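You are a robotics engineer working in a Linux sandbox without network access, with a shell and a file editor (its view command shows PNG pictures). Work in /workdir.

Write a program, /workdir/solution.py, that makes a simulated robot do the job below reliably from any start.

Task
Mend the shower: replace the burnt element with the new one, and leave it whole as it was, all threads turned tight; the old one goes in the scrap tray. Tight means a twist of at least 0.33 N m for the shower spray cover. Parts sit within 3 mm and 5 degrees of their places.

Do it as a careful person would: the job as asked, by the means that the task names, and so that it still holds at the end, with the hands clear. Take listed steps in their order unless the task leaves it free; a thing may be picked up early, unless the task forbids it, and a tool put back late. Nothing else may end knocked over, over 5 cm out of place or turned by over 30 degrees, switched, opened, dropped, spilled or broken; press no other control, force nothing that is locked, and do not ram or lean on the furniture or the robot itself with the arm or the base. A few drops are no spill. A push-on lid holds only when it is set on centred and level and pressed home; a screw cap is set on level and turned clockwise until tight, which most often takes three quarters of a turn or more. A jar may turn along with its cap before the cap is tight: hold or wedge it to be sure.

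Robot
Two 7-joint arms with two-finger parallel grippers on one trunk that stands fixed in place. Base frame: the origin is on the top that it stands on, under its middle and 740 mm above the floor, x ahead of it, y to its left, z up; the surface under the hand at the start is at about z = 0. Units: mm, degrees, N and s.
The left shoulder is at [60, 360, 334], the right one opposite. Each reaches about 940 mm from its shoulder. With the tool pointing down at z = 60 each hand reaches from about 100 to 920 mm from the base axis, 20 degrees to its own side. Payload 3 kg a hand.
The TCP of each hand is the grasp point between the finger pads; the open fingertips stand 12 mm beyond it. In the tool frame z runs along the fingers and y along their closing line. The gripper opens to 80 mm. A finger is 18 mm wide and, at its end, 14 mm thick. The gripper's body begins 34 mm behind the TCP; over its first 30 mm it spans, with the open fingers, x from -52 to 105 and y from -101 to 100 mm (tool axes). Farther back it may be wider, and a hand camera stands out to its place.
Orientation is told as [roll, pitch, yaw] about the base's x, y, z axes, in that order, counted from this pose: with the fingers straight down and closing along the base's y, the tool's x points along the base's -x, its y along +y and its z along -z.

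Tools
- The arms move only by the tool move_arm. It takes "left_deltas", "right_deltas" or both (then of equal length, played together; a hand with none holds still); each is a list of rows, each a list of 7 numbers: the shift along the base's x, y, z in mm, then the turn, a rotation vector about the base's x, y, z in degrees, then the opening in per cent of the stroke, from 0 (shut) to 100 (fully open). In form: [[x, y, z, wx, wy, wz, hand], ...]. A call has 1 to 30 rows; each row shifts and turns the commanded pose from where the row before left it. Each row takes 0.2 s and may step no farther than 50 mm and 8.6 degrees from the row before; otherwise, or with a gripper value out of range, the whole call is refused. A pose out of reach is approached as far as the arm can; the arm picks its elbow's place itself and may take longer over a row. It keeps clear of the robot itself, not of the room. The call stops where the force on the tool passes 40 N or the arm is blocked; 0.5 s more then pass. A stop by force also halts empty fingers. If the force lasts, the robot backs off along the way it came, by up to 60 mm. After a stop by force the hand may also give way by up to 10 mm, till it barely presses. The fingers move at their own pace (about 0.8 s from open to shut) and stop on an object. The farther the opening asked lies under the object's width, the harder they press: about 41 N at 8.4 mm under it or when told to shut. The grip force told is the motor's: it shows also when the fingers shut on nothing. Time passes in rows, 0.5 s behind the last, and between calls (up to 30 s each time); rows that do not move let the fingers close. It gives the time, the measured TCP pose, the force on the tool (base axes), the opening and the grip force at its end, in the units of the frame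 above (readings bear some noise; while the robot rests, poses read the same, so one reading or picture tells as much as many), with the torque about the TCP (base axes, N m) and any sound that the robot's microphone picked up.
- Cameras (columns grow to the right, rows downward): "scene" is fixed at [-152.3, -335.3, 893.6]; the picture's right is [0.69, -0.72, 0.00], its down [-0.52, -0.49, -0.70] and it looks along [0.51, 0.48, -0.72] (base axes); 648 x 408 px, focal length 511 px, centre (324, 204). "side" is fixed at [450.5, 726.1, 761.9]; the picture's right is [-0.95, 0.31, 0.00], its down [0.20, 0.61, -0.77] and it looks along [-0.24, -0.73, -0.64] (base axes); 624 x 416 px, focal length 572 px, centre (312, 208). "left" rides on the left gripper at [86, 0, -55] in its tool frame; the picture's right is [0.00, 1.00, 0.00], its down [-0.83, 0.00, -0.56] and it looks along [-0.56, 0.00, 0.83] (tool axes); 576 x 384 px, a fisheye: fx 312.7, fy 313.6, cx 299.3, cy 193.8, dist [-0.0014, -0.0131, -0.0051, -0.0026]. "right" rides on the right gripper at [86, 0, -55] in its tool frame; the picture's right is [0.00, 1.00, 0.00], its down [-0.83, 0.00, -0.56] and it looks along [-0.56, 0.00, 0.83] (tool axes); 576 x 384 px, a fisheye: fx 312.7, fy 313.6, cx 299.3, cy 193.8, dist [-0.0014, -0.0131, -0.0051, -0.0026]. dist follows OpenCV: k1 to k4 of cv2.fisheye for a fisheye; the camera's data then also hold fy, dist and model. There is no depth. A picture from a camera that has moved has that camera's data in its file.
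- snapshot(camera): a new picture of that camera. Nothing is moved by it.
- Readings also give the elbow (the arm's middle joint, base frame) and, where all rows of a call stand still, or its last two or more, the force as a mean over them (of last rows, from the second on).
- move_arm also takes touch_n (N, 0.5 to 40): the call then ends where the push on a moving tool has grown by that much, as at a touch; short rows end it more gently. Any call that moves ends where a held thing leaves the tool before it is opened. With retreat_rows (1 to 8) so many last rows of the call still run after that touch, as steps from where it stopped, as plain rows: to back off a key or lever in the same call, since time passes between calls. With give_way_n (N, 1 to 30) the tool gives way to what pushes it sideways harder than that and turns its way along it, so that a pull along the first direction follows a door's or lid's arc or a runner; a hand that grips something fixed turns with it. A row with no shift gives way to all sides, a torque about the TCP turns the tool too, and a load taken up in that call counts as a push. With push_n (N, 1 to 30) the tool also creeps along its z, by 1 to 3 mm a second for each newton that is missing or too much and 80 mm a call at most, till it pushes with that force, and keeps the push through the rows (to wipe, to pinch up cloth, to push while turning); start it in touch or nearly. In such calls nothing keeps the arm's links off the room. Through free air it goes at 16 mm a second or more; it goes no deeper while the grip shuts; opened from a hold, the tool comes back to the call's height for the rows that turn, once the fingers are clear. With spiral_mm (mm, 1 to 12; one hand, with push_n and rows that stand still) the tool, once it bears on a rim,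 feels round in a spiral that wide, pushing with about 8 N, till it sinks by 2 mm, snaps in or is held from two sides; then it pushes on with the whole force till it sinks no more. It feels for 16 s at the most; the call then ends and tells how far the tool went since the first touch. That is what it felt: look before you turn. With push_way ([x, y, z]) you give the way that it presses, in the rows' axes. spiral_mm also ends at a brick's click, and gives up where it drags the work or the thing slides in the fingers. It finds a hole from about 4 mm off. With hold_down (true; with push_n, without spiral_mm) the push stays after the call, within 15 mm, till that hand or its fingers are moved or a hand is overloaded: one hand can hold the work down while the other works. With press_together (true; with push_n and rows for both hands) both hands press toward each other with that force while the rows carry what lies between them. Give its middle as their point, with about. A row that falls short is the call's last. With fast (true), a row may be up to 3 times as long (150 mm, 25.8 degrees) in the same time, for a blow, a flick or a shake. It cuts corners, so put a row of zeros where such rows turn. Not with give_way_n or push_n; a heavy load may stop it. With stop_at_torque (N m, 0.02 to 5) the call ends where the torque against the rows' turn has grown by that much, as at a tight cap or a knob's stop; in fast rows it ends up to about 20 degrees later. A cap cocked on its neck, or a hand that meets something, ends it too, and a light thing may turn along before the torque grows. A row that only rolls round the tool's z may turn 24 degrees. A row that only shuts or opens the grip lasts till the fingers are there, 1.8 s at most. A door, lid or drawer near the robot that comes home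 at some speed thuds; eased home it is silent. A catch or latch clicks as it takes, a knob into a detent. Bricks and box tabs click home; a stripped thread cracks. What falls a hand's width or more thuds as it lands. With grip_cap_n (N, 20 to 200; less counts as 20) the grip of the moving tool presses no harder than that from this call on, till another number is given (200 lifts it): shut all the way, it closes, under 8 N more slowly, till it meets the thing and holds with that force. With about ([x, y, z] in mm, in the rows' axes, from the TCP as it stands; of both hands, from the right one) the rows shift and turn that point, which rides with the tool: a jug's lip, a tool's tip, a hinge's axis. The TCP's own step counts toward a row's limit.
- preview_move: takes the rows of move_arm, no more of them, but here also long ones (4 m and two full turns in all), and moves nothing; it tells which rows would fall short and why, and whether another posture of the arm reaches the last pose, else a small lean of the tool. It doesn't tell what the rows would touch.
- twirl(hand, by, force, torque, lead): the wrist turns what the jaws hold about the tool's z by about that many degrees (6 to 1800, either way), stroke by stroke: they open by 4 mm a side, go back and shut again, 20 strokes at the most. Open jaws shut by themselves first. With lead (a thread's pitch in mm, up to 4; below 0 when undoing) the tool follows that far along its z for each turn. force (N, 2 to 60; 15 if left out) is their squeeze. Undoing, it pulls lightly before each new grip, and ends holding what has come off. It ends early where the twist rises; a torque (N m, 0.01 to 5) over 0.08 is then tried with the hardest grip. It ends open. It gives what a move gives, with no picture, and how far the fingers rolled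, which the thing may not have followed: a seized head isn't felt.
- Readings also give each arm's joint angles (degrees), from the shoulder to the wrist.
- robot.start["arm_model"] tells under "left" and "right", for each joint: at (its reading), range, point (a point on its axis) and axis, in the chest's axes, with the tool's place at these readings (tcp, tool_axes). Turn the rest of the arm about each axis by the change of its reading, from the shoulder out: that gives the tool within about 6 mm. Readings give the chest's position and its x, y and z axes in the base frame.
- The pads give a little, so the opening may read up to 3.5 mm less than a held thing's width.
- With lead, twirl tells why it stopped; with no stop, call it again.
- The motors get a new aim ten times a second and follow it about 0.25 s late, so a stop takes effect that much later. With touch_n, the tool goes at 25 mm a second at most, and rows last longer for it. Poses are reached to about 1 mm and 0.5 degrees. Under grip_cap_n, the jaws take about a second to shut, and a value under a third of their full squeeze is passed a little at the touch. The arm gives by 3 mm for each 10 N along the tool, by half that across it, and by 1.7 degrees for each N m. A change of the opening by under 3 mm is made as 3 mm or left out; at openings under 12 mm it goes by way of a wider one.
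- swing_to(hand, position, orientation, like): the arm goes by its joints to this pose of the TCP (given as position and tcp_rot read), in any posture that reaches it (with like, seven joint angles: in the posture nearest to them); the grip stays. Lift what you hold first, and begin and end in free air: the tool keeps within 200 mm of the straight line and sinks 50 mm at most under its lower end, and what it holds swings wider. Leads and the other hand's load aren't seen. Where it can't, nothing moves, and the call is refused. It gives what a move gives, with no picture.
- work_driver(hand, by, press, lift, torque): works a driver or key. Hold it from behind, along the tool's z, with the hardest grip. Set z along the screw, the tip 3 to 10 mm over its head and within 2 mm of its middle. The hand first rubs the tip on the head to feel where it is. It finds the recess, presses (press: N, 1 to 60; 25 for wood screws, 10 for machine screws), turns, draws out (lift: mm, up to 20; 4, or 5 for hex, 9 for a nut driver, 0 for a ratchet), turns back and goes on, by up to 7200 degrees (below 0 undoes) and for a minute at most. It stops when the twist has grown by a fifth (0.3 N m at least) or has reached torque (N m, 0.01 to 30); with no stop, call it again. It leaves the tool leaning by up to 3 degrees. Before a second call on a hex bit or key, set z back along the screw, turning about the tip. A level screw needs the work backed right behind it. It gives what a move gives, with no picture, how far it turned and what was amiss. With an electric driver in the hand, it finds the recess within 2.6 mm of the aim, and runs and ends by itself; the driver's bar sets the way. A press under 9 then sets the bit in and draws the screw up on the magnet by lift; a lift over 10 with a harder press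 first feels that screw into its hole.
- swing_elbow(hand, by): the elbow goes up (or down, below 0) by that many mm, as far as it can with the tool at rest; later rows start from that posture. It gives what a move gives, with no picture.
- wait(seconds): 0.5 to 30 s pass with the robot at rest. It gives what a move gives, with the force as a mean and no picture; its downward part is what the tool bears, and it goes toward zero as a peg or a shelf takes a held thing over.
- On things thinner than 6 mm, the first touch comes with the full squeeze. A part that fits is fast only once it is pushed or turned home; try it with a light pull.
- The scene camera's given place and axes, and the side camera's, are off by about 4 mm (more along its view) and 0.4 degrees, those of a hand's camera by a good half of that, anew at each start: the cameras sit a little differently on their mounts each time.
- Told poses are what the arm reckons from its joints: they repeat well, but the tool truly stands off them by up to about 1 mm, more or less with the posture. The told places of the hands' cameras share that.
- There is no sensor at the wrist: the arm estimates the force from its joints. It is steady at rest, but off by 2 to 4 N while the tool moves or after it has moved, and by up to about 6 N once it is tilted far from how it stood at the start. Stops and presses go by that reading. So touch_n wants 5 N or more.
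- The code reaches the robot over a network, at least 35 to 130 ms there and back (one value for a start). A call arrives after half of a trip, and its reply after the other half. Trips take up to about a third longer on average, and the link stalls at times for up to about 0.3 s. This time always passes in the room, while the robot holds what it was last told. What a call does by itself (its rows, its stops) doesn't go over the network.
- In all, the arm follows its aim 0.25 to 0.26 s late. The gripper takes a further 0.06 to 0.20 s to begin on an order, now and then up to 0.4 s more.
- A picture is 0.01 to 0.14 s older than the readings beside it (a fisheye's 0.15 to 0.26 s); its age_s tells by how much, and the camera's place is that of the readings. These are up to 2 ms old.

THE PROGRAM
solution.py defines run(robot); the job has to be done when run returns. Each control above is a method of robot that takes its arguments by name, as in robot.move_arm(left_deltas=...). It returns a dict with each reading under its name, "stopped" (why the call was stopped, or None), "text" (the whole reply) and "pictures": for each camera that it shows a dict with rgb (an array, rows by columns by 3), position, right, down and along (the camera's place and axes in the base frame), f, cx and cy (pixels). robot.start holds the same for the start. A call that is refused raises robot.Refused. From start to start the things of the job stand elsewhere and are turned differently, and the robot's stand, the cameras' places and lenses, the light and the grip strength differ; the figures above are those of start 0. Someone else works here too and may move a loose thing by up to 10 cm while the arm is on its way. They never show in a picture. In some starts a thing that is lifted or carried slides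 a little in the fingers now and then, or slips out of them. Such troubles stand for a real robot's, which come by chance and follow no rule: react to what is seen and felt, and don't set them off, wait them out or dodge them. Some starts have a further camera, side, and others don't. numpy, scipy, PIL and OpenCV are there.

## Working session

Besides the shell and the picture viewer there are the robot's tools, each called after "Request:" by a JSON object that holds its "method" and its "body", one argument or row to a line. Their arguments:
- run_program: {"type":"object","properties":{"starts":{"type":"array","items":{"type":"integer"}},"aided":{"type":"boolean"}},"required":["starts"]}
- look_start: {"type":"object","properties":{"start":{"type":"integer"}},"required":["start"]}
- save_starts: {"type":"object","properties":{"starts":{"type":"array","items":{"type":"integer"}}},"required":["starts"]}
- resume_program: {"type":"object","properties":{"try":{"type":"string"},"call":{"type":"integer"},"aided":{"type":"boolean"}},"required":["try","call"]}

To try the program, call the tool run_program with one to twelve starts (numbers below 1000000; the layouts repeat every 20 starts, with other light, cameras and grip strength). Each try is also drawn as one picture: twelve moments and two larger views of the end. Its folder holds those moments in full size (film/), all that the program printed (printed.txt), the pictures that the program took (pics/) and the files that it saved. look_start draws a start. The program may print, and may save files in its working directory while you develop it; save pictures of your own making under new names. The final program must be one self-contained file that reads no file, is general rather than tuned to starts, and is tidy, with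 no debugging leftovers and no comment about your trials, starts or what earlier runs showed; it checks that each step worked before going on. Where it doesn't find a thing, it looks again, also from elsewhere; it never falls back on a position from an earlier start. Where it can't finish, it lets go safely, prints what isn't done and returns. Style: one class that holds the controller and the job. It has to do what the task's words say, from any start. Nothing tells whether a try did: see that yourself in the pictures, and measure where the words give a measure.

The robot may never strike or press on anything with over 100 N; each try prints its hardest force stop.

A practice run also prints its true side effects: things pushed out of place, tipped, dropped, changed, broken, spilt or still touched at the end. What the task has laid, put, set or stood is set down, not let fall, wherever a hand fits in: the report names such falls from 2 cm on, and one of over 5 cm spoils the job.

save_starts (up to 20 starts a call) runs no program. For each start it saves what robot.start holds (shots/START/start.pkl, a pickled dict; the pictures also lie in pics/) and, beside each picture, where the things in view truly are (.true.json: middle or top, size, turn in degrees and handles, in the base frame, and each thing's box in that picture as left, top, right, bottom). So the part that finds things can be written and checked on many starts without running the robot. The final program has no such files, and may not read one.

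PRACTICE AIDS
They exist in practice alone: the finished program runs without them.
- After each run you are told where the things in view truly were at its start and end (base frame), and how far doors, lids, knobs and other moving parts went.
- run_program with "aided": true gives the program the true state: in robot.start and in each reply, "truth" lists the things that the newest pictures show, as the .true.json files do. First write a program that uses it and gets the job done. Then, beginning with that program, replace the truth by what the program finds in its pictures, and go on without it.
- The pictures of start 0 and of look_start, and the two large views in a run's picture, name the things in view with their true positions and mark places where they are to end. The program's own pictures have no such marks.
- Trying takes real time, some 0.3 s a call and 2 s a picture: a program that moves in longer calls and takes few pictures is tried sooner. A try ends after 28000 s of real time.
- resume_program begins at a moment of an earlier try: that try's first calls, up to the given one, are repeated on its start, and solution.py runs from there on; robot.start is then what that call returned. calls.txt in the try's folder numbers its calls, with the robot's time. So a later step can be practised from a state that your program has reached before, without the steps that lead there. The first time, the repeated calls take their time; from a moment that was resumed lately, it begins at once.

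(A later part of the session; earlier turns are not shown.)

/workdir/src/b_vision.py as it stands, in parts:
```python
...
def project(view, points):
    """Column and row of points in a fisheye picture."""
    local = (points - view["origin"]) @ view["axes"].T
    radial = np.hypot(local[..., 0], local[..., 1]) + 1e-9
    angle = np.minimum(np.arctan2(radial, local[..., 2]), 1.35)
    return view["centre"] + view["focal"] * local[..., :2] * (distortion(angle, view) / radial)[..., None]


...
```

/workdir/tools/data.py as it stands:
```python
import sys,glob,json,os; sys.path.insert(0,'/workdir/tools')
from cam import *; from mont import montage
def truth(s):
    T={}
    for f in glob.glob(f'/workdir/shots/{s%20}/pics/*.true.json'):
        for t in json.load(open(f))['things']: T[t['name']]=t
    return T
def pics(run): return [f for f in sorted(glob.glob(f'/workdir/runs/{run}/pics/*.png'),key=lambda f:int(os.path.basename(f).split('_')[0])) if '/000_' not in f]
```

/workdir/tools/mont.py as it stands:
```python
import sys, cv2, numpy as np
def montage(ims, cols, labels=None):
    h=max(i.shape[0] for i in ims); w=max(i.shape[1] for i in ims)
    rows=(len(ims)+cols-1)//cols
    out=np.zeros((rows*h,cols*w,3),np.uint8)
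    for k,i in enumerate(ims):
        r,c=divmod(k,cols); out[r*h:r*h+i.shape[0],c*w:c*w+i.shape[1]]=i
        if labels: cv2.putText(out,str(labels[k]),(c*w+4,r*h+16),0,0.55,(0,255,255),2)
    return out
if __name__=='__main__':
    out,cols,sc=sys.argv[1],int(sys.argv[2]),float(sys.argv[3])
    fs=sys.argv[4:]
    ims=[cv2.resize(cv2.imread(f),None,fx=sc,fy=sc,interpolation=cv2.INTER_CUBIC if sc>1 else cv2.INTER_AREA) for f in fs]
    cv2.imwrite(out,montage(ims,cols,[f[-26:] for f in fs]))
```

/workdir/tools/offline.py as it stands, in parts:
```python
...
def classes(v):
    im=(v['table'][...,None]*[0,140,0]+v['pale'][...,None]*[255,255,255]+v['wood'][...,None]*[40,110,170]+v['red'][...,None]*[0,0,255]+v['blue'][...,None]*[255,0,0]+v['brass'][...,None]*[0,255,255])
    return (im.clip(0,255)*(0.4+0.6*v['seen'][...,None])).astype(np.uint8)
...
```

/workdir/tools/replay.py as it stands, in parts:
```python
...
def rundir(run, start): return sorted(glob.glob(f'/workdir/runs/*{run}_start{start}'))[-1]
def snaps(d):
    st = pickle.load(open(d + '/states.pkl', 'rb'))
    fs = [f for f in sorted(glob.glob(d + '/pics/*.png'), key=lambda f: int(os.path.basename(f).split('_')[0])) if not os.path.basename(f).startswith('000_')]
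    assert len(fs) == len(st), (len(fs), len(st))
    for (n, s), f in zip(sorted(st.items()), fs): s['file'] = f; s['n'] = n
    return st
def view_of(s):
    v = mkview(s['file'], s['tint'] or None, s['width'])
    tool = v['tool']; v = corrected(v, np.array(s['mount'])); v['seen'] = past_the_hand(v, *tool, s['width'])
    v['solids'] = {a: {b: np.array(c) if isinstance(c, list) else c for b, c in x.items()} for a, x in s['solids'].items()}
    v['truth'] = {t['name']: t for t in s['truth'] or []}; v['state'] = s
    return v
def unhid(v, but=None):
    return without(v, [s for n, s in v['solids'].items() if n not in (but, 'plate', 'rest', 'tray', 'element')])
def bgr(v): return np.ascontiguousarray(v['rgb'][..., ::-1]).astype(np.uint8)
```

```bash
cd /workdir; cat > /tmp/t.py <<'E'
exec(open('/workdir/tools/replay.py').read())
ims=[];labs=[]
for s in range(10):
    st=snaps(rundir('025',s))
    ns=[n for n in st if 'locate_element' in st[n]['stack']]
    n=ns[0]
    v=view_of(st[n]); c=np.array(truth(s)['new element']['centre']) if 0 else None
    t=v['truth'].get('new element')
    if t is None: print(s,'no truth'); continue
    p=project(v,np.array(t['centre'],float)).astype(int)
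    for im in (bgr(v),classes(unhid(v))):
        im=cv2.copyMakeBorder(im,80,80,80,80,cv2.BORDER_CONSTANT)
        ims.append(cv2.resize(im[p[1]+15:p[1]+145,p[0]+15:p[0]+145],None,fx=2.4,fy=2.4,interpolation=cv2.INTER_CUBIC)); labs.append(f's{s} {n}')
cv2.imwrite('v/m.png',montage(ims,4,labs))
E
python3 /tmp/t.py
```

```text
(no output)
```

View /workdir/v/m.png

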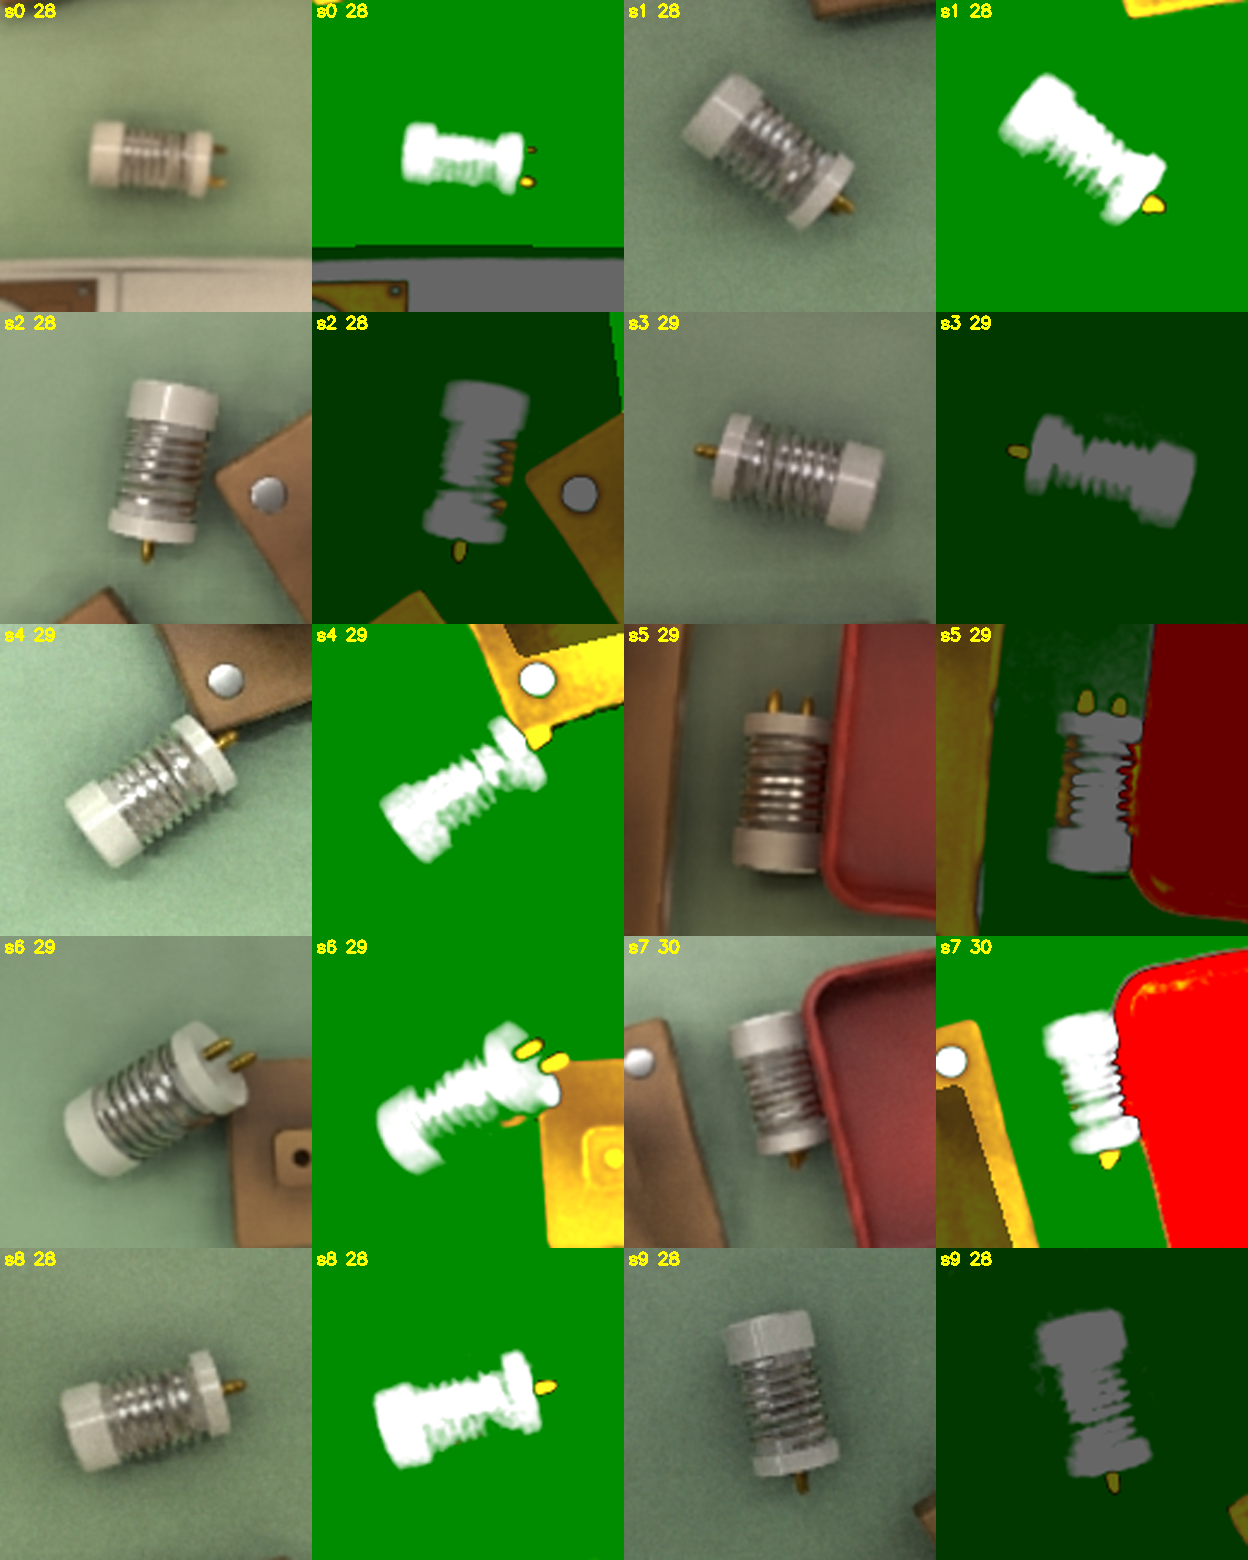

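```bash
cd /workdir; for s in 0 2; do echo == $s; sed -n '/plug_in_element/,/Traceback/p' runs/025_start$s/log.txt | grep -v -e "#[0-9]* move_" -e go_to_first -e outline -e "look_at ->" -e "-> True" | sed 's/^ *//; s/T .*\(new element[^;]*\);.*/T \1/' | cut -c1-200 | head -75; done
```

```text
== 0
plug_in_element(90.00)
fetch_element()
stand_by(right)
locate_element(left)
look_at(left, [338.3 -187.8 11.5], 200)
#183 snap left
T new element [339,-185,12] y160 t90
find_lying((<view>), pale, [338.3 -187.8 8.5], reach=100)
find_lying -> ([338.0 -187.8 9.0], [0.35 0.94 0.00])
look_at(left, [338.0 -187.8 9.0], 170, slant=25)
#188 snap left
T new element [339,-185,12] y160 t90
find_lying((<view>, <view>), pale, [338.0 -187.8 9.0])
find_lying -> ([338.5 -187.9 9.5], [0.36 0.93 -0.00])
locate_element -> ([338.5 -187.9 9.5], [0.36 0.93 -0.00])
choose_grip(left, [338.5 -187.9 9.5], [0.36 0.93 -0.00], True)
choose_grip(left, [338.5 -187.9 9.5], [0.36 0.93 -0.00], False)
choose_grip -> (([338.8 -184.8 16.1], R(-21;-4,-11)), 62, 46)
move_element(left, [338.5 -187.9 9.5], [0.36 0.93 -0.00], (([338.8 -184.8 16.1], R(-21;-4,-11)), 62, 46))
grip_element(left, [338.5 -187.9 9.5], [0.36 0.93 -0.00], (([338.8 -184.8 16.1], R(-21;-4,-11)), 62, 46))
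#196 snap left
T new element [339,-185,12] y160 t90
find_lying((<view>), pale, [338.5 -187.9 9.5], reach=8)
approach(left, [338.8 -184.8 16.1])
#200 snap left
T new element [339,-185,12] y160 t90
grip(left, 46)
grip_element -> ([0.46 -0.00 6.7], [0.00 1.00 -0.00])
touch_down(left, 16.11)
approach(left, [160.9 -177.0 20.1])
press(left, 6.11, 5)
press -> (5.06, False)
touch_down -> 16.20
locate_element(left)
look_at(left, [160.0 -180.0 11.5], 200)
#220 snap left
T new element [161,-178,11] y145 t90
find_lying((<view>), pale, [160.0 -180.0 1.00], reach=100)
find_lying -> ([163.5 -182.2 11.9], [0.57 0.82 -0.02])
look_at(left, [163.5 -182.2 11.9], 170, slant=25)
#225 snap left
T new element [161,-178,11] y145 t90
find_lying((<view>, <view>), pale, [163.5 -182.2 11.9])
look_at(left, [160.0 -180.0 0.00], 300)
in_reach(left, ([217.8 -219.7 225.8], R(-34;8,12)))
#226 preview 'left hand would fall short: row 1, 2, 3, 4, 5, 6, 7, 8, 9 (row 1: the arm would meet the other arm; short by 36.0 mm and 0.0 degrees; another posture of the arm reaches the last pose)'
in_reach -> False
in_reach(left, ([203.8 -210.1 212.9], R(-34;15,21)))
#227 preview 'left hand would fall short: row 1, 2, 3, 4, 5, 6, 7, 8, 9, 10, 11 (row 1: the arm would meet the other arm; short by 23.0 mm and 0.0 degrees; another posture of the arm reaches the last 
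in_reach -> False
in_reach(left, ([217.8 -219.7 270.8], R(-34;8,12)))
#228 preview 'left hand would fall short: row 1, 2, 3, 4, 5, 6, 7, 8, 9 (row 1: the arm would meet the other arm; short by 82.0 mm and 0.0 degrees; another posture of the arm reaches the last pose)'
in_reach -> False
in_reach(left, ([227.9 -197.6 225.8], R(-14;4,14)))
#229 preview 'left hand would fall short: row 1, 2, 3, 4, 5, 6, 7, 8, 9, 10, 11, 12 (row 1: the arm would meet the other arm; short by 36.0 mm and 0.0 degrees; another posture of the arm reaches the l
in_reach -> False
in_reach(left, ([203.8 -210.1 257.9], R(-34;15,21)))
#230 preview 'left hand would fall short: row 1, 2, 3, 4, 5, 6, 7, 8, 9, 10, 11 (row 1: the arm would meet the other arm; short by 68.0 mm and 0.0 degrees; another posture of the arm reaches the last 
in_reach -> False
in_reach(left, ([187.9 -199.2 203.7], R(-34;22,31)))
#231 preview 'left hand would fall short: row 1, 2, 3, 4, 5, 6, 7, 8, 9, 10, 11, 12 (row 1: the arm would meet the other arm; short by 15.0 mm and 0.0 degrees; another posture of the arm reaches the l
in_reach -> False
in_reach(left, ([211.5 -193.3 212.9], R(-14;7,25)))
#232 preview 'left hand would fall short: row 1, 2, 3, 4, 5, 6, 7, 8, 9, 10, 11, 12, 13 (row 1: the arm would meet the other arm; short by 23.0 mm and 0.0 degrees; another posture of the arm reaches t
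in_reach -> False
in_reach(left, ([227.9 -197.6 270.8], R(-14;4,14)))
#233 preview 'left hand would fall short: row 1, 2, 3, 4, 5, 6, 7, 8, 9, 10, 11, 12 (row 1: the arm would meet the other arm; short by 82.0 mm and 0.0 degrees; another posture of the arm reaches the l
in_reach -> False
in_reach(left, ([217.8 -219.7 330.8], R(-34;8,12)))
#234 preview 'left hand would fall short: row 1, 2, 3, 4, 5, 6, 7, 8, 9 (row 1: the arm would meet the other arm; short by 141.0 mm and 0.0 degrees; another posture of the arm reaches the last pose)'
in_reach -> False
in_reach(left, ([229.8 -173.3 225.8], R(6;-1,14)))
#235 preview 'left hand would fall short: row 1, 2, 3, 4, 5, 6, 7, 8, 9, 10, 11, 12, 13, 14 (row 1: the arm would meet the other arm; short by 36.0 mm and 0.0 degrees; another posture of the arm reach
in_reach -> False
in_reach(left, ([192.8 -188.5 203.7], R(-14;10,37)))
== 2
plug_in_element(90.00)
fetch_element()
stand_by(right)
locate_element(left)
look_at(left, [432.4 -231.6 11.5], 200)
#165 snap left
T new element [202,-95,12] y136 t90
find_lying((<view>), pale, [432.4 -231.6 11.5], reach=100)
look_at(left, [432.4 -231.6 0.00], 300)
#170 snap left
T new element [202,-95,12] y136 t90
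loose_things((<view>), pale, 13, 14) -> ([193.9 -88.5 14.0], [400.3 -51.1 14.0])
look_at(left, [193.9 -88.5 11.5], 200)
#175 snap left
T new element [202,-95,12] y136 t90
find_lying((<view>), pale, [193.9 -88.5 14.0], reach=100)
find_lying -> ([202.2 -90.9 7.7], [0.78 -0.62 -0.00])
look_at(left, [202.2 -90.9 7.7], 170, slant=25)
#180 snap left
T new element [202,-95,12] y136 t90
find_lying((<view>, <view>), pale, [202.2 -90.9 7.7])
find_lying -> ([200.5 -92.5 8.5], [0.73 -0.68 -0.00])
locate_element -> ([200.5 -92.5 8.5], [0.73 -0.68 -0.00])
choose_grip(left, [200.5 -92.5 8.5], [0.73 -0.68 -0.00], True)
choose_grip(left, [200.5 -92.5 8.5], [0.73 -0.68 -0.00], False)
stand_by(left)
locate_element(right)
look_at(right, [200.5 -92.5 11.5], 200)
#187 snap right
T new element [202,-95,12] y136 t90
find_lying((<view>), pale, [200.5 -92.5 8.5], reach=100)
find_lying -> ([200.0 -91.9 8.7], [0.73 -0.69 0.00])
look_at(right, [200.0 -91.9 8.7], 170, slant=25)
#192 snap right
T new element [202,-95,12] y136 t90
find_lying((<view>, <view>), pale, [200.0 -91.9 8.7])
find_lying -> ([199.8 -92.1 10.2], [0.71 -0.70 0.00])
locate_element -> ([199.8 -92.1 10.2], [0.71 -0.70 0.00])
choose_grip(right, [199.8 -92.1 10.2], [0.71 -0.70 0.00], False)
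!! RuntimeError: the new element could not be picked up
!! RuntimeError: the new element could not be picked up
!! RuntimeError: the new element could not be picked up
Traceback (most recent call last):
self.plug_in_element(self.socket_yaw())
~~~~~~~~~~~~~~~~~~~~^^^^^^^^^^^^^^^^^^^
File "solution.py", line 1292, in g
try: r = f(*a, **k)
~^^^^^^^^^
File "solution.py", line 1235, in plug_in_element
self.pass_element(self.fetch_element())
~~~~~~~~~~~~~~~~~~^^
File "solution.py", line 1292, in g
try: r = f(*a, **k)
~^^^^^^^^^
File "solution.py", line 1183, in fetch_element
raise RuntimeError("the new element could not be picked up")
RuntimeError: the new element could not be picked up
```

View /workdir/runs/025_start4/film.png

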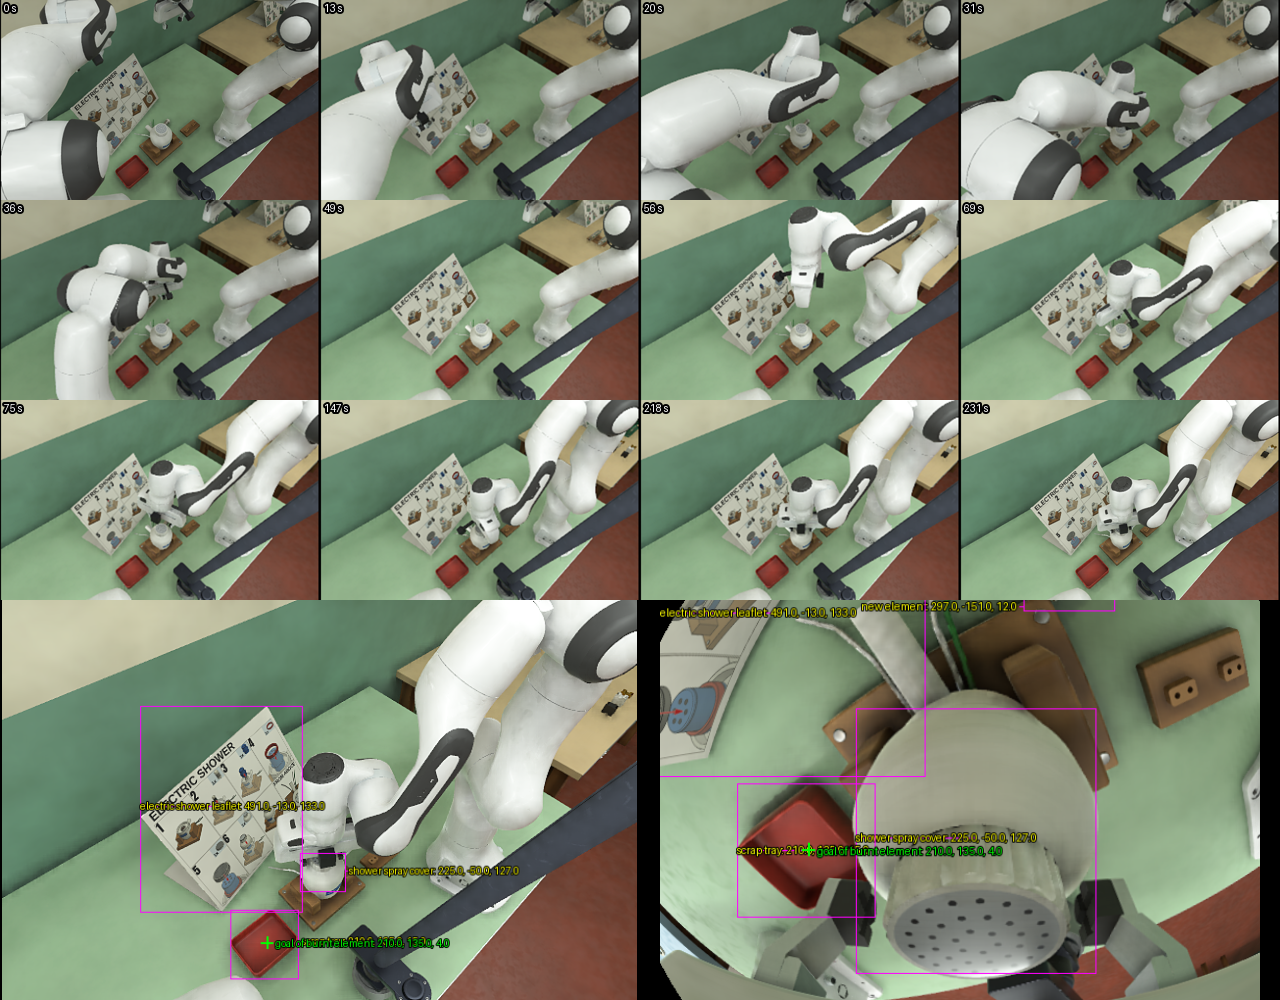

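```bash
cd /workdir; ls exp; grep -n "24\|roll\|twirl" exp/*.py tools/devlib.py | cut -c1-200 | head -40; python3 - <<'E'
import sys; sys.path.insert(0,'tools')
from data import *
for s in range(20):
    t=truth(s)
    print(s,{k.split()[-1]:(np.round(v['centre']).astype(int).tolist(),round(v['yaw']),v.get('tilt')) for k,v in t.items() if 'centre' in v and 'scrap' not in k})
E
```

```text
e1.py
e10.py
e11.py
e12.py
e13.py
e14.py
e15.py
e16.py
e17.py
e18.py
e2.py
e3.py
e4.py
e5.py
e6.py
e7.py
e8.py
e9.py
exp/e1.py:17:    d.look(h,[230,-244,130],[304,-244,12],0); d.truth()
exp/e11.py:14:    u=np.array([np.cos(np.radians(38)),np.sin(np.radians(38)),0]); c=np.array([304,-244,11.5])
exp/e12.py:31:    d.sync(h); d.go(h,g=100,hold=2); d.go(h,[275,0,240]); d.snap(h); d.truth()
exp/e13.py:5:    d.go(h,[431,-301,240],[0,0,0]); d.go(h,[431,-301,58],hold=2); d.go(h,g=0,hold=2); d.go(h,[431,-301,230]); d.go(h,[275,0,230],[0,0,230],hold=2); d.snap(h); d.truth(N)
exp/e14.py:7:    d.go(h,[431,-301,240],[0,0,0],hold=2); c=cov(); print(c)
exp/e15.py:11:        d.go(h,g=95,hold=2); d.go(h,e=d.e[h]+[0,0,242],dp=[0,0,1.],hold=1); d.go(h,g=0,hold=2); d.go(h,dp=[0,0,-1.])
exp/e16.py:9:        d.last=robot.twirl(hand=h,by=400,force=30,torque=0.45,lead=2); print(d.last['text']); d.sync(h)
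exp/e2.py:8:    d.last=robot.twirl(hand=h,by=-900,force=40,lead=-3); print(d.last['text']); d.sync(h)
exp/e5.py:3:    d.go(h,[420,-300,240],ori(0,0,-60))
exp/e6.py:4:    d.go(h,[430,-300,240])
tools/devlib.py:4:def ori(roll=0,pitch=0,yaw=0):
tools/devlib.py:5:    return Rot.from_euler('xyz',[roll,pitch,yaw],degrees=True).as_matrix()@R0
0 {'element': ([339, -185, 12], 160, 90), 'cover': ([275, 0, 121], -90, 0), 'leaflet': ([489, -133, 133], -104, 0)}
1 {'element': ([304, -244, 12], -52, 90), 'cover': ([275, 0, 121], -90, 0), 'leaflet': ([604, 23, 133], -91, 0)}
2 {'element': ([202, -95, 12], 136, 90), 'cover': ([275, 0, 121], -90, 0), 'leaflet': ([553, -60, 133], -107, 0)}
3 {'element': ([175, -62, 12], 70, 90), 'cover': ([275, 100, 121], -90, 0), 'leaflet': ([527, 131, 133], -99, 0)}
4 {'element': ([297, -151, 12], -77, 90), 'cover': ([225, -50, 121], -90, 0), 'leaflet': ([491, -13, 133], -74, 0)}
5 {'element': ([279, 14, 11], 90, 90), 'cover': ([275, -100, 121], -90, 0), 'leaflet': ([577, -41, 133], -70, 0)}
6 {'element': ([227, -141, 19], -117, 112), 'cover': ([275, 100, 121], -90, 0), 'leaflet': ([631, 231, 133], -97, 0)}
7 {'element': ([242, 114, 11], 90, 90), 'cover': ([275, 0, 121], -90, 0), 'leaflet': ([566, -8, 133], -89, 0)}
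8 {'element': ([170, -152, 12], -88, 90), 'cover': ([275, 0, 121], -90, 0), 'leaflet': ([652, -29, 133], -94, 0)}
9 {'element': ([166, -98, 12], 158, 90), 'cover': ([275, 0, 121], -90, 0), 'leaflet': ([595, 53, 133], -72, 0)}
10 {'element': ([239, -138, 12], -59, 90), 'cover': ([225, 50, 121], -90, 0), 'leaflet': ([470, -28, 133], -105, 0)}
11 {'element': ([337, -190, 12], 106, 90), 'cover': ([275, 0, 121], -90, 0), 'leaflet': ([644, 18, 133], -91, 0)}
12 {'element': ([56, -147, 12], -57, 90), 'cover': ([175, 0, 121], -90, 0), 'leaflet': ([514, -91, 133], -98, 0)}
13 {'element': ([348, -38, 12], 109, 90), 'cover': ([275, 100, 121], -90, 0), 'leaflet': ([541, 50, 133], -108, 0)}
14 {'element': ([128, -46, 12], 137, 90), 'cover': ([225, -50, 121], -90, 0), 'leaflet': ([507, 57, 133], -108, 0)}
15 {'element': ([169, -82, 12], 48, 90), 'cover': ([275, -50, 121], -90, 0), 'leaflet': ([512, -117, 133], -97, 0)}
16 {'element': ([306, -141, 12], 10, 90), 'cover': ([275, 0, 121], -90, 0), 'leaflet': ([541, 107, 133], -97, 0)}
17 {'element': ([350, -152, 21], 48, 119), 'cover': ([275, -200, 121], -90, 0), 'leaflet': ([598, -330, 133], -109, 0)}
18 {'element': ([261, -58, 11], -78, 90), 'cover': ([275, 50, 121], -90, 0), 'leaflet': ([549, 165, 133], -74, 0)}
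19 {'element': ([164, -174, 12], 169, 90), 'cover': ([275, 0, 121], -90, 0), 'leaflet': ([520, 29, 133], -85, 0)}
```

```bash
cd /workdir; cat exp/e14.py exp/e15.py exp/e16.py; for r in 014 015 016 017; do echo == $r; cut -c1-200 runs/${r}_start1/printed.txt | grep -v "^ *$" | tail -32; done | head -130; grep -n "def go" -A22 tools/devlib.py
```

```text
def run(robot):
    d=Dev(robot); h='right'; sh=d.show; quiet=lambda *a:None
    N=['cover']
    d.show=quiet
    def cov():
        d.snap(h); return [t for t in d.last['truth'] if 'cover' in t['name']][0]
    d.go(h,[431,-301,240],[0,0,0],hold=2); c=cov(); print(c)
    d.go(h,[c['centre'][0],c['centre'][1],110],hold=2); c=cov(); print(c)
    d.go(h,[c['centre'][0],c['centre'][1],58],hold=2); d.go(h,g=0,hold=2); d.go(h,dp=[0,0,170]); d.go(h,[275,0,230],[0,0,230],hold=2); d.snap(h); d.truth(N)
    for dx,dy in [(0,1.5),(0,2.5),(0,3.5),(0,0)]:
        d.show=quiet
        d.go(h,[275+dx,dy,170],step=10,hold=2); d.snap(h); print(dx,dy,d.last['right_position']); d.truth(N)
        d.show=sh
        for i in range(9):
            d.go(h,dp=[0,0,-3],step=1.5,hold=2)
            if d.last['right_wrist_force'][2]>6: break
        d.snap(h); d.truth(N)
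        d.show=quiet
        if dy: d.go(h,[275+dx,dy,170],step=3)
    d.show=sh
    for k in range(5):
        for j in range(3):
            d.go(h,e=d.e[h]-[0,0,88],dp=[0,0,-.49],rstep=15,hold=2,stop_at_torque=0.35); d.snap(h); d.truth(N)
            if d.last['stopped']: print(d.last['text']); return
        d.show=quiet
        d.go(h,g=95,hold=2); d.go(h,e=d.e[h]+[0,0,264],dp=[0,0,1.5],hold=1); d.go(h,g=0,hold=2); d.go(h,dp=[0,0,-1.5])
        d.show=sh
def run(robot):
    d=Dev(robot); h='right'; sh=d.show; quiet=lambda *a:None
    N=['cover']
    d.snap(h); d.truth(N)
    # own strokes, reading torque at rest after each 22 degrees
    for k in range(2):
        for j in range(11):
            d.go(h,e=d.e[h]-[0,0,22],dp=[0,0,-.12],rstep=22,hold=3); d.snap(h); d.truth(N)
            if d.last['right_ft_torque'][2]>0.8: print('tight'); return
        d.show=quiet
        d.go(h,g=95,hold=2); d.go(h,e=d.e[h]+[0,0,242],dp=[0,0,1.],hold=1); d.go(h,g=0,hold=2); d.go(h,dp=[0,0,-1.])
        d.show=sh
def run(robot):
    d=Dev(robot); h='right'; sh=d.show; quiet=lambda *a:None
    N=['cover']
    d.go(h,g=100,hold=3); d.go(h,[275,0,146],[0,0,d.e[h][2]-90],hold=2)
    d.last=robot.swing_elbow(hand=h,by=200); print(d.last['text']); d.sync(h)
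    d.go(h,[275,0,146],[0,0,d.e[h][2]],hold=2)
    d.snap(h); d.truth(N)
    for k in range(2):
        d.last=robot.twirl(hand=h,by=400,force=30,torque=0.45,lead=2); print(d.last['text']); d.sync(h)
        d.snap(h); d.truth(N)
    d.go(h,g=0,hold=3)
    for j in range(10):
        d.go(h,e=d.e[h]-[0,0,2],rstep=22,hold=3); d.snap(h); d.truth(N)
== 014
 t 306.0 r [275.1, 2.0, 151.7] [-0.8, 0.3, 0.0] F [0.6, -0.1, 1.5] T [-0.04, 0.11, -0.01] w 48.6 40.2 J [-18, -7, 79, 152, 13, 32, 50] stop None {}
 t 307.4 r [275.6, 1.9, 150.8] [-1.2, 0.3, -0.1] F [0.1, -3.8, 9.2] T [-0.18, 0.26, 0.05] w 48.6 40.3 J [-19, -7, 80, 151, 12, 32, 51] stop None {}
     shower strainer [275.0, 2.0, 144.0] [50.0, 50.0, 11.0] -90.0 1 [138.0, 150.0]
0 2.5 [275.2, 2.8, 156.4]
     shower strainer [275.0, 3.0, 149.0] [50.0, 50.0, 11.0] -90.0 1 [143.0, 155.0]
 t 311.6 r [275.1, 3.0, 153.7] [-0.8, 0.3, 0.0] F [0.2, -0.1, 0.2] T [0.0, 0.08, 0.04] w 48.6 39.7 J [-17, -8, 78, 151, 14, 32, 49] stop None {}
 t 313.1 r [274.7, 3.0, 152.3] [-0.9, 0.3, 0.0] F [-0.4, -0.3, 1.5] T [-0.08, 0.05, -0.17] w 48.6 39.5 J [-18, -7, 79, 151, 13, 32, 50] stop None {}
 t 314.5 r [275.5, 3.0, 151.3] [-1.3, 0.4, -0.1] F [-2.2, -4.9, 11.7] T [-0.34, 0.09, -0.2] w 48.6 39.8 J [-19, -6, 80, 151, 12, 32, 51] stop None {}
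     shower strainer [275.0, 3.0, 144.0] [50.0, 50.0, 11.0] -90.0 1 [138.0, 151.0]
0 3.5 [275.2, 3.9, 156.4]
     shower strainer [275.0, 4.0, 150.0] [50.0, 50.0, 11.0] -90.0 1 [144.0, 156.0]
 t 318.7 r [275.2, 4.0, 154.2] [-0.8, 0.3, 0.0] F [-0.7, -0.2, 0.4] T [0.09, -0.11, -0.1] w 48.6 40.1 J [-17, -7, 78, 151, 14, 32, 50] stop None {}
 t 320.1 r [275.4, 4.0, 152.3] [-0.9, 0.3, 0.0] F [0.0, -0.2, 2.0] T [-0.06, 0.33, -0.04] w 48.6 39.8 J [-18, -7, 80, 151, 12, 32, 50] stop None {}
 t 321.6 r [275.6, 4.4, 152.1] [-1.2, 0.3, 0.0] F [-2.0, -2.6, 9.3] T [-0.27, 0.08, 0.04] w 48.6 39.2 J [-19, -6, 80, 151, 11, 32, 51] stop None {}
     shower strainer [275.0, 4.0, 145.0] [50.0, 50.0, 11.0] -90.0 1 [139.0, 151.0]
0 0 [275.1, 0.4, 157.1]
     shower strainer [275.0, 1.0, 150.0] [50.0, 50.0, 11.0] -90.0 1 [145.0, 156.0]
 t 325.8 r [275.2, 0.5, 154.4] [-0.8, 0.3, 0.0] F [0.2, -0.5, 0.4] T [0.11, -0.21, -0.05] w 48.6 40.2 J [-15, -8, 77, 152, 15, 32, 48] stop None {}
 t 327.2 r [274.8, 0.7, 152.6] [-0.8, 0.3, 0.0] F [-0.1, -0.3, 0.3] T [-0.05, -0.1, 0.0] w 48.6 39.6 J [-16, -8, 78, 152, 14, 32, 49] stop None {}
 t 328.7 r [274.7, 0.8, 150.0] [-0.8, 0.3, 0.0] F [0.6, -0.5, 0.2] T [0.03, 0.08, -0.07] w 48.6 40.0 J [-18, -7, 79, 152, 13, 31, 50] stop None {}
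 t 330.1 r [275.2, 0.7, 147.4] [-0.8, 0.3, 0.0] F [0.4, -0.2, 0.7] T [0.04, -0.14, -0.17] w 48.6 39.8 J [-20, -6, 80, 152, 11, 30, 51] stop None {}
 t 331.6 r [275.3, 0.5, 145.3] [-0.8, 0.3, 0.0] F [-0.5, -1.0, 1.1] T [0.26, -0.2, -0.09] w 48.6 40.0 J [-21, -5, 82, 152, 9, 30, 53] stop None {}
 t 333.0 r [275.7, 1.1, 144.1] [-0.8, 0.5, 0.0] F [-5.6, -9.7, 16.3] T [0.28, -0.18, -0.25] w 48.6 39.6 J [-25, -4, 85, 152, 8, 30, 53] stop None {}
     shower strainer [275.0, 1.0, 138.0] [50.0, 50.0, 11.0] -90.0 0 [132.0, 143.0]
     red shower seal [275.0, 0.0, 113.0] [55.0, 55.0, 8.0] -89.0 0 [109.0, 117.0]
     shower strainer [275.0, 1.0, 138.0] [50.0, 50.0, 11.0] -90.0 0 [132.0, 143.0]
     new element [304.0, -244.0, 12.0] [23.0, 23.0, 47.0] -52.0 90 [-2.0, 25.0]
     blue heating chamber [275.0, 0.0, 113.0] [54.0, 54.0, 55.0] -89.0 0 [85.0, 140.0]
     shower spray cover [431.0, -301.0, 34.0] [101.0, 101.0, 67.0] 32.0 0 [0.0, 67.0]
     scrap [260.0, 185.0, 4.0] [114.0, 94.0] -90.0
     scrap tray [260.0, 185.0, 15.0] [120.0, 100.0, 30.0] -90.0 0 [0.0, 30.0]
     electric shower leaflet [604.0, 23.0, 133.0] [420.0, 193.0, 265.0] -91.0 0 [0.0, 265.0]
== 015
 t 426.7 r [274.5, -0.2, 148.7] [0.0, 0.0, 53.9] F [-2.0, -3.3, 7.2] T [0.01, -0.11, 0.1] w 48.1 39.8 J [33, -2, 26, 153, 2, 29, 4] stop None {}
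     shower spray cover [476.0, -280.0, 34.0] [101.0, 101.0, 67.0] 33.0 0 [0.0, 67.0]
 t 429.1 r [274.4, 1.0, 148.7] [0.2, 0.1, -34.3] F [0.4, -1.3, 8.7] T [0.22, 0.15, -0.08] w 48.1 39.9 J [31, -2, 28, 153, 2, 29, 92] stop None {}
     shower spray cover [476.0, -280.0, 34.0] [101.0, 101.0, 67.0] 33.0 0 [0.0, 67.0]
 t 444.2 r [275.0, 0.4, 146.2] [-0.1, 0.3, 142.1] F [1.6, 1.8, 4.1] T [-0.07, -0.08, 0.13] w 48.6 39.8 J [34, -1, 25, 153, 0, 28, -83] stop None {}
     shower spray cover [476.0, -280.0, 34.0] [101.0, 101.0, 67.0] 33.0 0 [0.0, 67.0]
 t 446.6 r [274.6, 0.8, 146.1] [-0.1, -0.2, 53.7] F [0.3, 0.9, 8.2] T [-0.1, 0.04, -0.26] w 48.6 39.7 J [33, -1, 27, 153, 1, 28, 5] stop None {}
     shower spray cover [476.0, -280.0, 34.0] [101.0, 101.0, 67.0] 33.0 0 [0.0, 67.0]
 t 448.6 r [275.1, -0.1, 146.1] [-0.1, -0.1, 10.5] F [-0.2, -1.3, 2.4] T [0.06, 0.06, 0.08] w 48.6 40.1 J [32, -1, 27, 153, 1, 28, 48] stop stopped in row 5 (right hand): the torque grew by the amount
     shower spray cover [476.0, -280.0, 34.0] [101.0, 101.0, 67.0] 33.0 0 [0.0, 67.0]
t: 448.6
left_position: [418.9, 300.7, 329.9]
left_tcp_rot: [-0.1, 0.0, -59.9]
left_wrist_force: [-0.3, 0.3, -0.6]
left_ft_torque: [0.15, -0.13, -0.09]
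left_gripper_width: 80.1
left_grasp_force: 0.1
left_joint angles: [14.5, -32.9, -4.8, 150.8, -2.9, 62.1, -48.1]
left_elbow: [-38.0, 392.0, 644.0]
right_position: [275.1, -0.1, 146.1]
right_tcp_rot: [-0.1, -0.1, 10.5]
right_wrist_force: [-0.2, -1.3, 2.4]
right_ft_torque: [0.06, 0.06, 0.08]
right_gripper_width: 48.6
right_grasp_force: 40.1
right_joint angles: [32.0, -1.3, 27.4, 152.7, 1.0, 28.4, 48.0]
right_elbow: [96.1, -292.9, 652.0]
right joints allow a turn about the tool's z of: [70.0, -250.0]
chest position: [0.1, 0.2, 334.0]
chest axes: [[1.0, 0.0, 0.0], [0.0, 1.0, 0.0], [0.0, 0.0, 1.0]]
stops so far: 2, the hardest at 44 N
stopped in row 5 (right hand): the torque grew by the amount asked; the commanded pose is now the measured one
== 016
 t 410.6 r [274.4, -0.1, 150.7] [-0.2, 0.2, -33.9] F [-6.7, -7.1, 11.0] T [0.43, 0.0, -0.04] w 56.4 39.9 J [30, -2, 30, 153, 3, 29, 91] stop None {}
     shower spray cover [275.0, 0.0, 125.0] [101.0, 101.0, 67.0] 0.0 0 [92.0, 159.0]
 t 426.1 r [276.4, -1.6, 149.5] [-0.1, 0.3, 141.9] F [-1.8, -11.9, 13.1] T [-0.07, -0.18, -0.11] w 57.2 40.3 J [33, -2, 27, 153, 1, 29, -84] stop None {}
     shower spray cover [275.0, 0.0, 125.0] [101.0, 101.0, 67.0] -90.0 0 [91.0, 158.0]
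 t 429.7 r [273.1, -2.3, 148.9] [-0.2, 0.2, 54.2] F [-12.1, -15.7, 17.6] T [-0.08, -0.05, -0.19] w 57.2 40.2 J [32, -2, 28, 153, 2, 29, 4] stop None {}
     shower spray cover [275.0, 0.0, 124.0] [101.0, 101.0, 67.0] -177.0 0 [91.0, 158.0]
 t 433.3 r [272.6, 0.8, 148.4] [-0.3, 0.0, -34.0] F [-12.3, -2.9, 14.4] T [-0.26, 0.25, 0.13] w 57.2 39.9 J [30, -2, 30, 153, 2, 29, 92] stop None {}
     shower spray cover [275.0, 0.0, 124.0] [101.0, 101.0, 67.0] 94.0 0 [90.0, 157.0]
 t 449.8 r [276.5, -1.9, 148.0] [0.0, 0.3, 142.0] F [0.0, 0.1, 0.5] T [0.05, 0.33, 0.04] w 57.7 39.7 J [32, -2, 27, 153, 1, 29, -84] stop stopped in row 7 (right hand): the torque grew by the amount a
     shower spray cover [275.0, 0.0, 123.0] [101.0, 101.0, 67.0] 6.0 0 [90.0, 157.0]
t: 449.8
left_position: [418.9, 300.7, 329.8]
left_tcp_rot: [-0.1, 0.0, -59.9]
left_wrist_force: [0.0, 0.5, -1.3]
left_ft_torque: [0.1, -0.1, -0.07]
left_gripper_width: 80.1
left_grasp_force: 0.0
left_joint angles: [14.5, -32.9, -4.8, 150.8, -2.9, 62.1, -48.1]
left_elbow: [-38.0, 391.9, 644.0]
right_position: [276.5, -1.9, 148.0]
right_tcp_rot: [0.0, 0.3, 142.0]
right_wrist_force: [0.0, 0.1, 0.5]
right_ft_torque: [0.05, 0.33, 0.04]
right_gripper_width: 57.7
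right_grasp_force: 39.7
right_joint angles: [31.9, -1.8, 27.2, 152.9, 1.0, 28.7, -83.7]
right_elbow: [94.1, -294.0, 652.1]
right joints allow a turn about the tool's z of: [200.0, -120.0]
chest position: [0.1, 0.2, 334.0]
chest axes: [[1.0, 0.0, 0.0], [0.0, 1.0, 0.0], [0.0, 0.0, 1.0]]
stops so far: 2, the hardest at 44 N
stopped in row 7 (right hand): the torque grew by the amount asked; the commanded pose is now the measured one
== 017
 t 461.0 r [271.9, 0.1, 147.2] [-0.1, 0.5, -11.9] F [-14.2, 6.7, 2.0] T [0.12, 0.09, 0.07] w 57.7 39.8 J [29, -2, 31, 153, 3, 29, 69] stop None {}
     shower spray cover [275.0, 0.0, 123.0] [101.0, 101.0, 67.0] -148.0 0 [89.0, 156.0]
 t 462.6 r [272.4, 1.3, 146.9] [-0.2, 0.4, -33.7] F [-13.1, 10.3, -0.2] T [0.11, 0.1, 0.03] w 57.7 39.6 J [28, -2, 32, 153, 2, 29, 91] stop None {}
     shower spray cover [275.0, 0.0, 122.0] [101.0, 101.0, 67.0] -170.0 0 [89.0, 156.0]
 t 464.1 r [272.9, 2.0, 146.6] [-0.1, 0.3, -56.0] F [-10.1, 11.7, -1.1] T [0.31, 0.02, -0.01] w 57.7 40.3 J [28, -1, 32, 153, 2, 29, 114] stop None {}
     shower spray cover [275.0, 0.0, 122.0] [101.0, 101.0, 67.0] 168.0 0 [89.0, 156.0]
 t 467.0 r [274.2, 1.3, 146.7] [0.0, 0.7, -78.0] F [1.3, 22.0, -20.2] T [-0.02, 0.59, -0.2] w 57.7 40.3 J [-24, -12, 87, 152, 26, 31, 119] stop None {}
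     shower spray cover [275.0, 0.0, 122.0] [101.0, 101.0, 67.0] 147.0 0 [89.0, 156.0]
 t 468.8 r [274.7, 0.9, 146.5] [-0.1, 0.5, -100.3] F [-0.2, 8.9, -2.0] T [0.56, 0.27, -0.16] w 57.7 39.7 J [-26, -38, 92, 148, 58, 47, 119] stop None {}
     shower spray cover [275.0, 0.0, 122.0] [101.0, 101.0, 67.0] 126.0 0 [88.0, 156.0]
 t 482.9 r [276.0, -3.3, 146.4] [-0.1, 0.4, 120.2] F [2.3, -8.5, 7.8] T [-0.35, 0.54, -0.25] w 56.7 38.8 J [-6, -4, 66, 153, 6, 29, -66] stop None {}
     shower spray cover [275.0, 0.0, 122.0] [101.0, 101.0, 67.0] 107.0 0 [88.0, 155.0]
 t 484.0 r [275.8, -3.7, 146.4] [0.0, 0.2, 113.2] F [11.3, 13.2, -25.8] T [-0.06, 0.53, -0.22] w 56.4 37.8 J [-6, -4, 66, 153, 7, 29, -59] stop stopped in row 2 (right hand): the force on the tool pas
     shower spray cover [275.0, 0.0, 122.0] [101.0, 101.0, 67.0] 102.0 0 [88.0, 155.0]
 t 485.6 r [274.7, -3.5, 146.3] [0.2, 0.3, 91.9] F [-0.9, 12.1, -19.6] T [-0.05, -0.25, -0.18] w 56.4 38.0 J [-8, -4, 68, 153, 8, 29, -38] stop None {}
     shower spray cover [275.0, 0.0, 122.0] [101.0, 101.0, 67.0] 81.0 0 [88.0, 155.0]
 t 487.2 r [273.3, -3.3, 146.4] [-0.5, 0.3, 70.1] F [-0.8, -4.0, 3.8] T [0.41, 0.8, -0.28] w 56.4 37.7 J [-9, -5, 70, 153, 8, 29, -16] stop None {}
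     shower spray cover [275.0, 0.0, 122.0] [101.0, 101.0, 67.0] 59.0 0 [88.0, 155.0]
 t 488.8 r [272.4, -2.4, 146.3] [-0.4, 0.4, 47.9] F [-3.0, -0.3, -0.3] T [1.11, 1.11, -0.09] w 56.4 36.9 J [-11, -5, 72, 153, 9, 29, 5] stop None {}
     shower spray cover [275.0, 0.0, 122.0] [101.0, 101.0, 67.0] 37.0 0 [88.0, 155.0]
 t 490.3 r [272.0, -1.7, 146.0] [0.0, 0.8, 25.8] F [-13.7, 1.1, 4.2] T [-0.14, 0.06, -0.14] w 56.4 37.4 J [-17, -6, 78, 153, 13, 30, 24] stop None {}
     shower spray cover [275.0, 0.0, 121.0] [101.0, 101.0, 67.0] 14.0 0 [88.0, 155.0]
 t 491.9 r [272.0, -0.6, 146.0] [0.0, 0.6, 3.9] F [-17.3, 2.5, 10.2] T [-0.13, -0.62, 0.14] w 56.4 37.1 J [-20, -8, 82, 152, 16, 30, 44] stop None {}
     shower spray cover [275.0, 0.0, 121.0] [101.0, 101.0, 67.0] -8.0 0 [88.0, 155.0]
 t 493.5 r [272.1, 0.4, 145.7] [-0.1, 0.7, -17.9] F [-15.3, 10.9, 3.5] T [-0.28, -0.39, -0.02] w 56.4 37.9 J [-24, -11, 87, 152, 23, 31, 60] stop None {}
     shower spray cover [275.0, 0.0, 121.0] [101.0, 101.0, 67.0] -29.0 0 [88.0, 155.0]
 t 495.1 r [272.7, 1.2, 145.8] [-0.1, 0.6, -40.1] F [-12.4, 12.3, -0.4] T [-0.2, -0.45, 0.0] w 56.4 37.3 J [-25, -15, 89, 151, 30, 32, 78] stop None {}
     shower spray cover [275.0, 0.0, 121.0] [101.0, 101.0, 67.0] -51.0 0 [88.0, 155.0]
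 t 496.6 r [273.5, 1.7, 145.6] [-0.1, 1.0, -62.1] F [-9.2, 16.4, 0.6] T [-0.32, -0.19, -0.07] w 56.4 37.1 J [-26, -20, 91, 151, 38, 34, 94] stop None {}
     shower spray cover [275.0, 0.0, 121.0] [101.0, 101.0, 67.0] -73.0 0 [87.0, 154.0]
21:    def go(s,h,p=None,e=None,g=None,step=40,rstep=8,tag='',hold=0,dp=None,**kw):
22-        p0,e0=s.p[h],s.e[h]
23-        p=p0 if p is None else np.array(p,float); e=e0 if e is None else np.array(e,float)
24-        if dp is not None: p=p+dp
25-        if g is not None: s.g[h]=g
26-        if np.allclose(p,p0) and np.allclose(e[:2],0) and np.allclose(e0[:2],0) and rstep==8: rstep=22
27-        n=max(1,int(np.ceil(max(np.linalg.norm(p-p0)/step,np.linalg.norm(e-e0)/rstep))))
28-        Rs=[ori(*(e0+(e-e0)*i/n)) for i in range(n+1)]
29-        rows=[[*((p-p0)/n),*Rot.from_matrix(Rs[i+1]@Rs[i].T).as_rotvec(degrees=True),s.g[h]] for i in range(n)]+[[0,0,0,0,0,0,s.g[h]]]*hold
30-        rows=[[float(x) for x in r] for r in rows]
31-        s.p[h]=p; s.e[h]=e
32-        for i in range(0,len(rows),30):
33-            s.last=s.r.move_arm(**{h+'_deltas':rows[i:i+30]},**kw)
34-            if s.last['stopped'] or 'out of reach' in s.last['text']:
35-                s.sync(h); break
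36-        if 'push_n' in kw or 'give_way_n' in kw: s.sync(h)
37-        s.show(h,tag)
38-        if 'out of reach' in s.last['text']: raise SystemExit('reach')
39-        return s.last
40-    def campose(s,eye,target,yaw=None):
41-        eye=np.array(eye,float); a=np.array(target,float)-eye; a/=np.linalg.norm(a)
42-        if yaw is None: yaw=np.degrees(np.arctan2(a[1],a[0]))
43-        e=[0,np.degrees(np.arcsin(-a[2]))-55.8,yaw]
```

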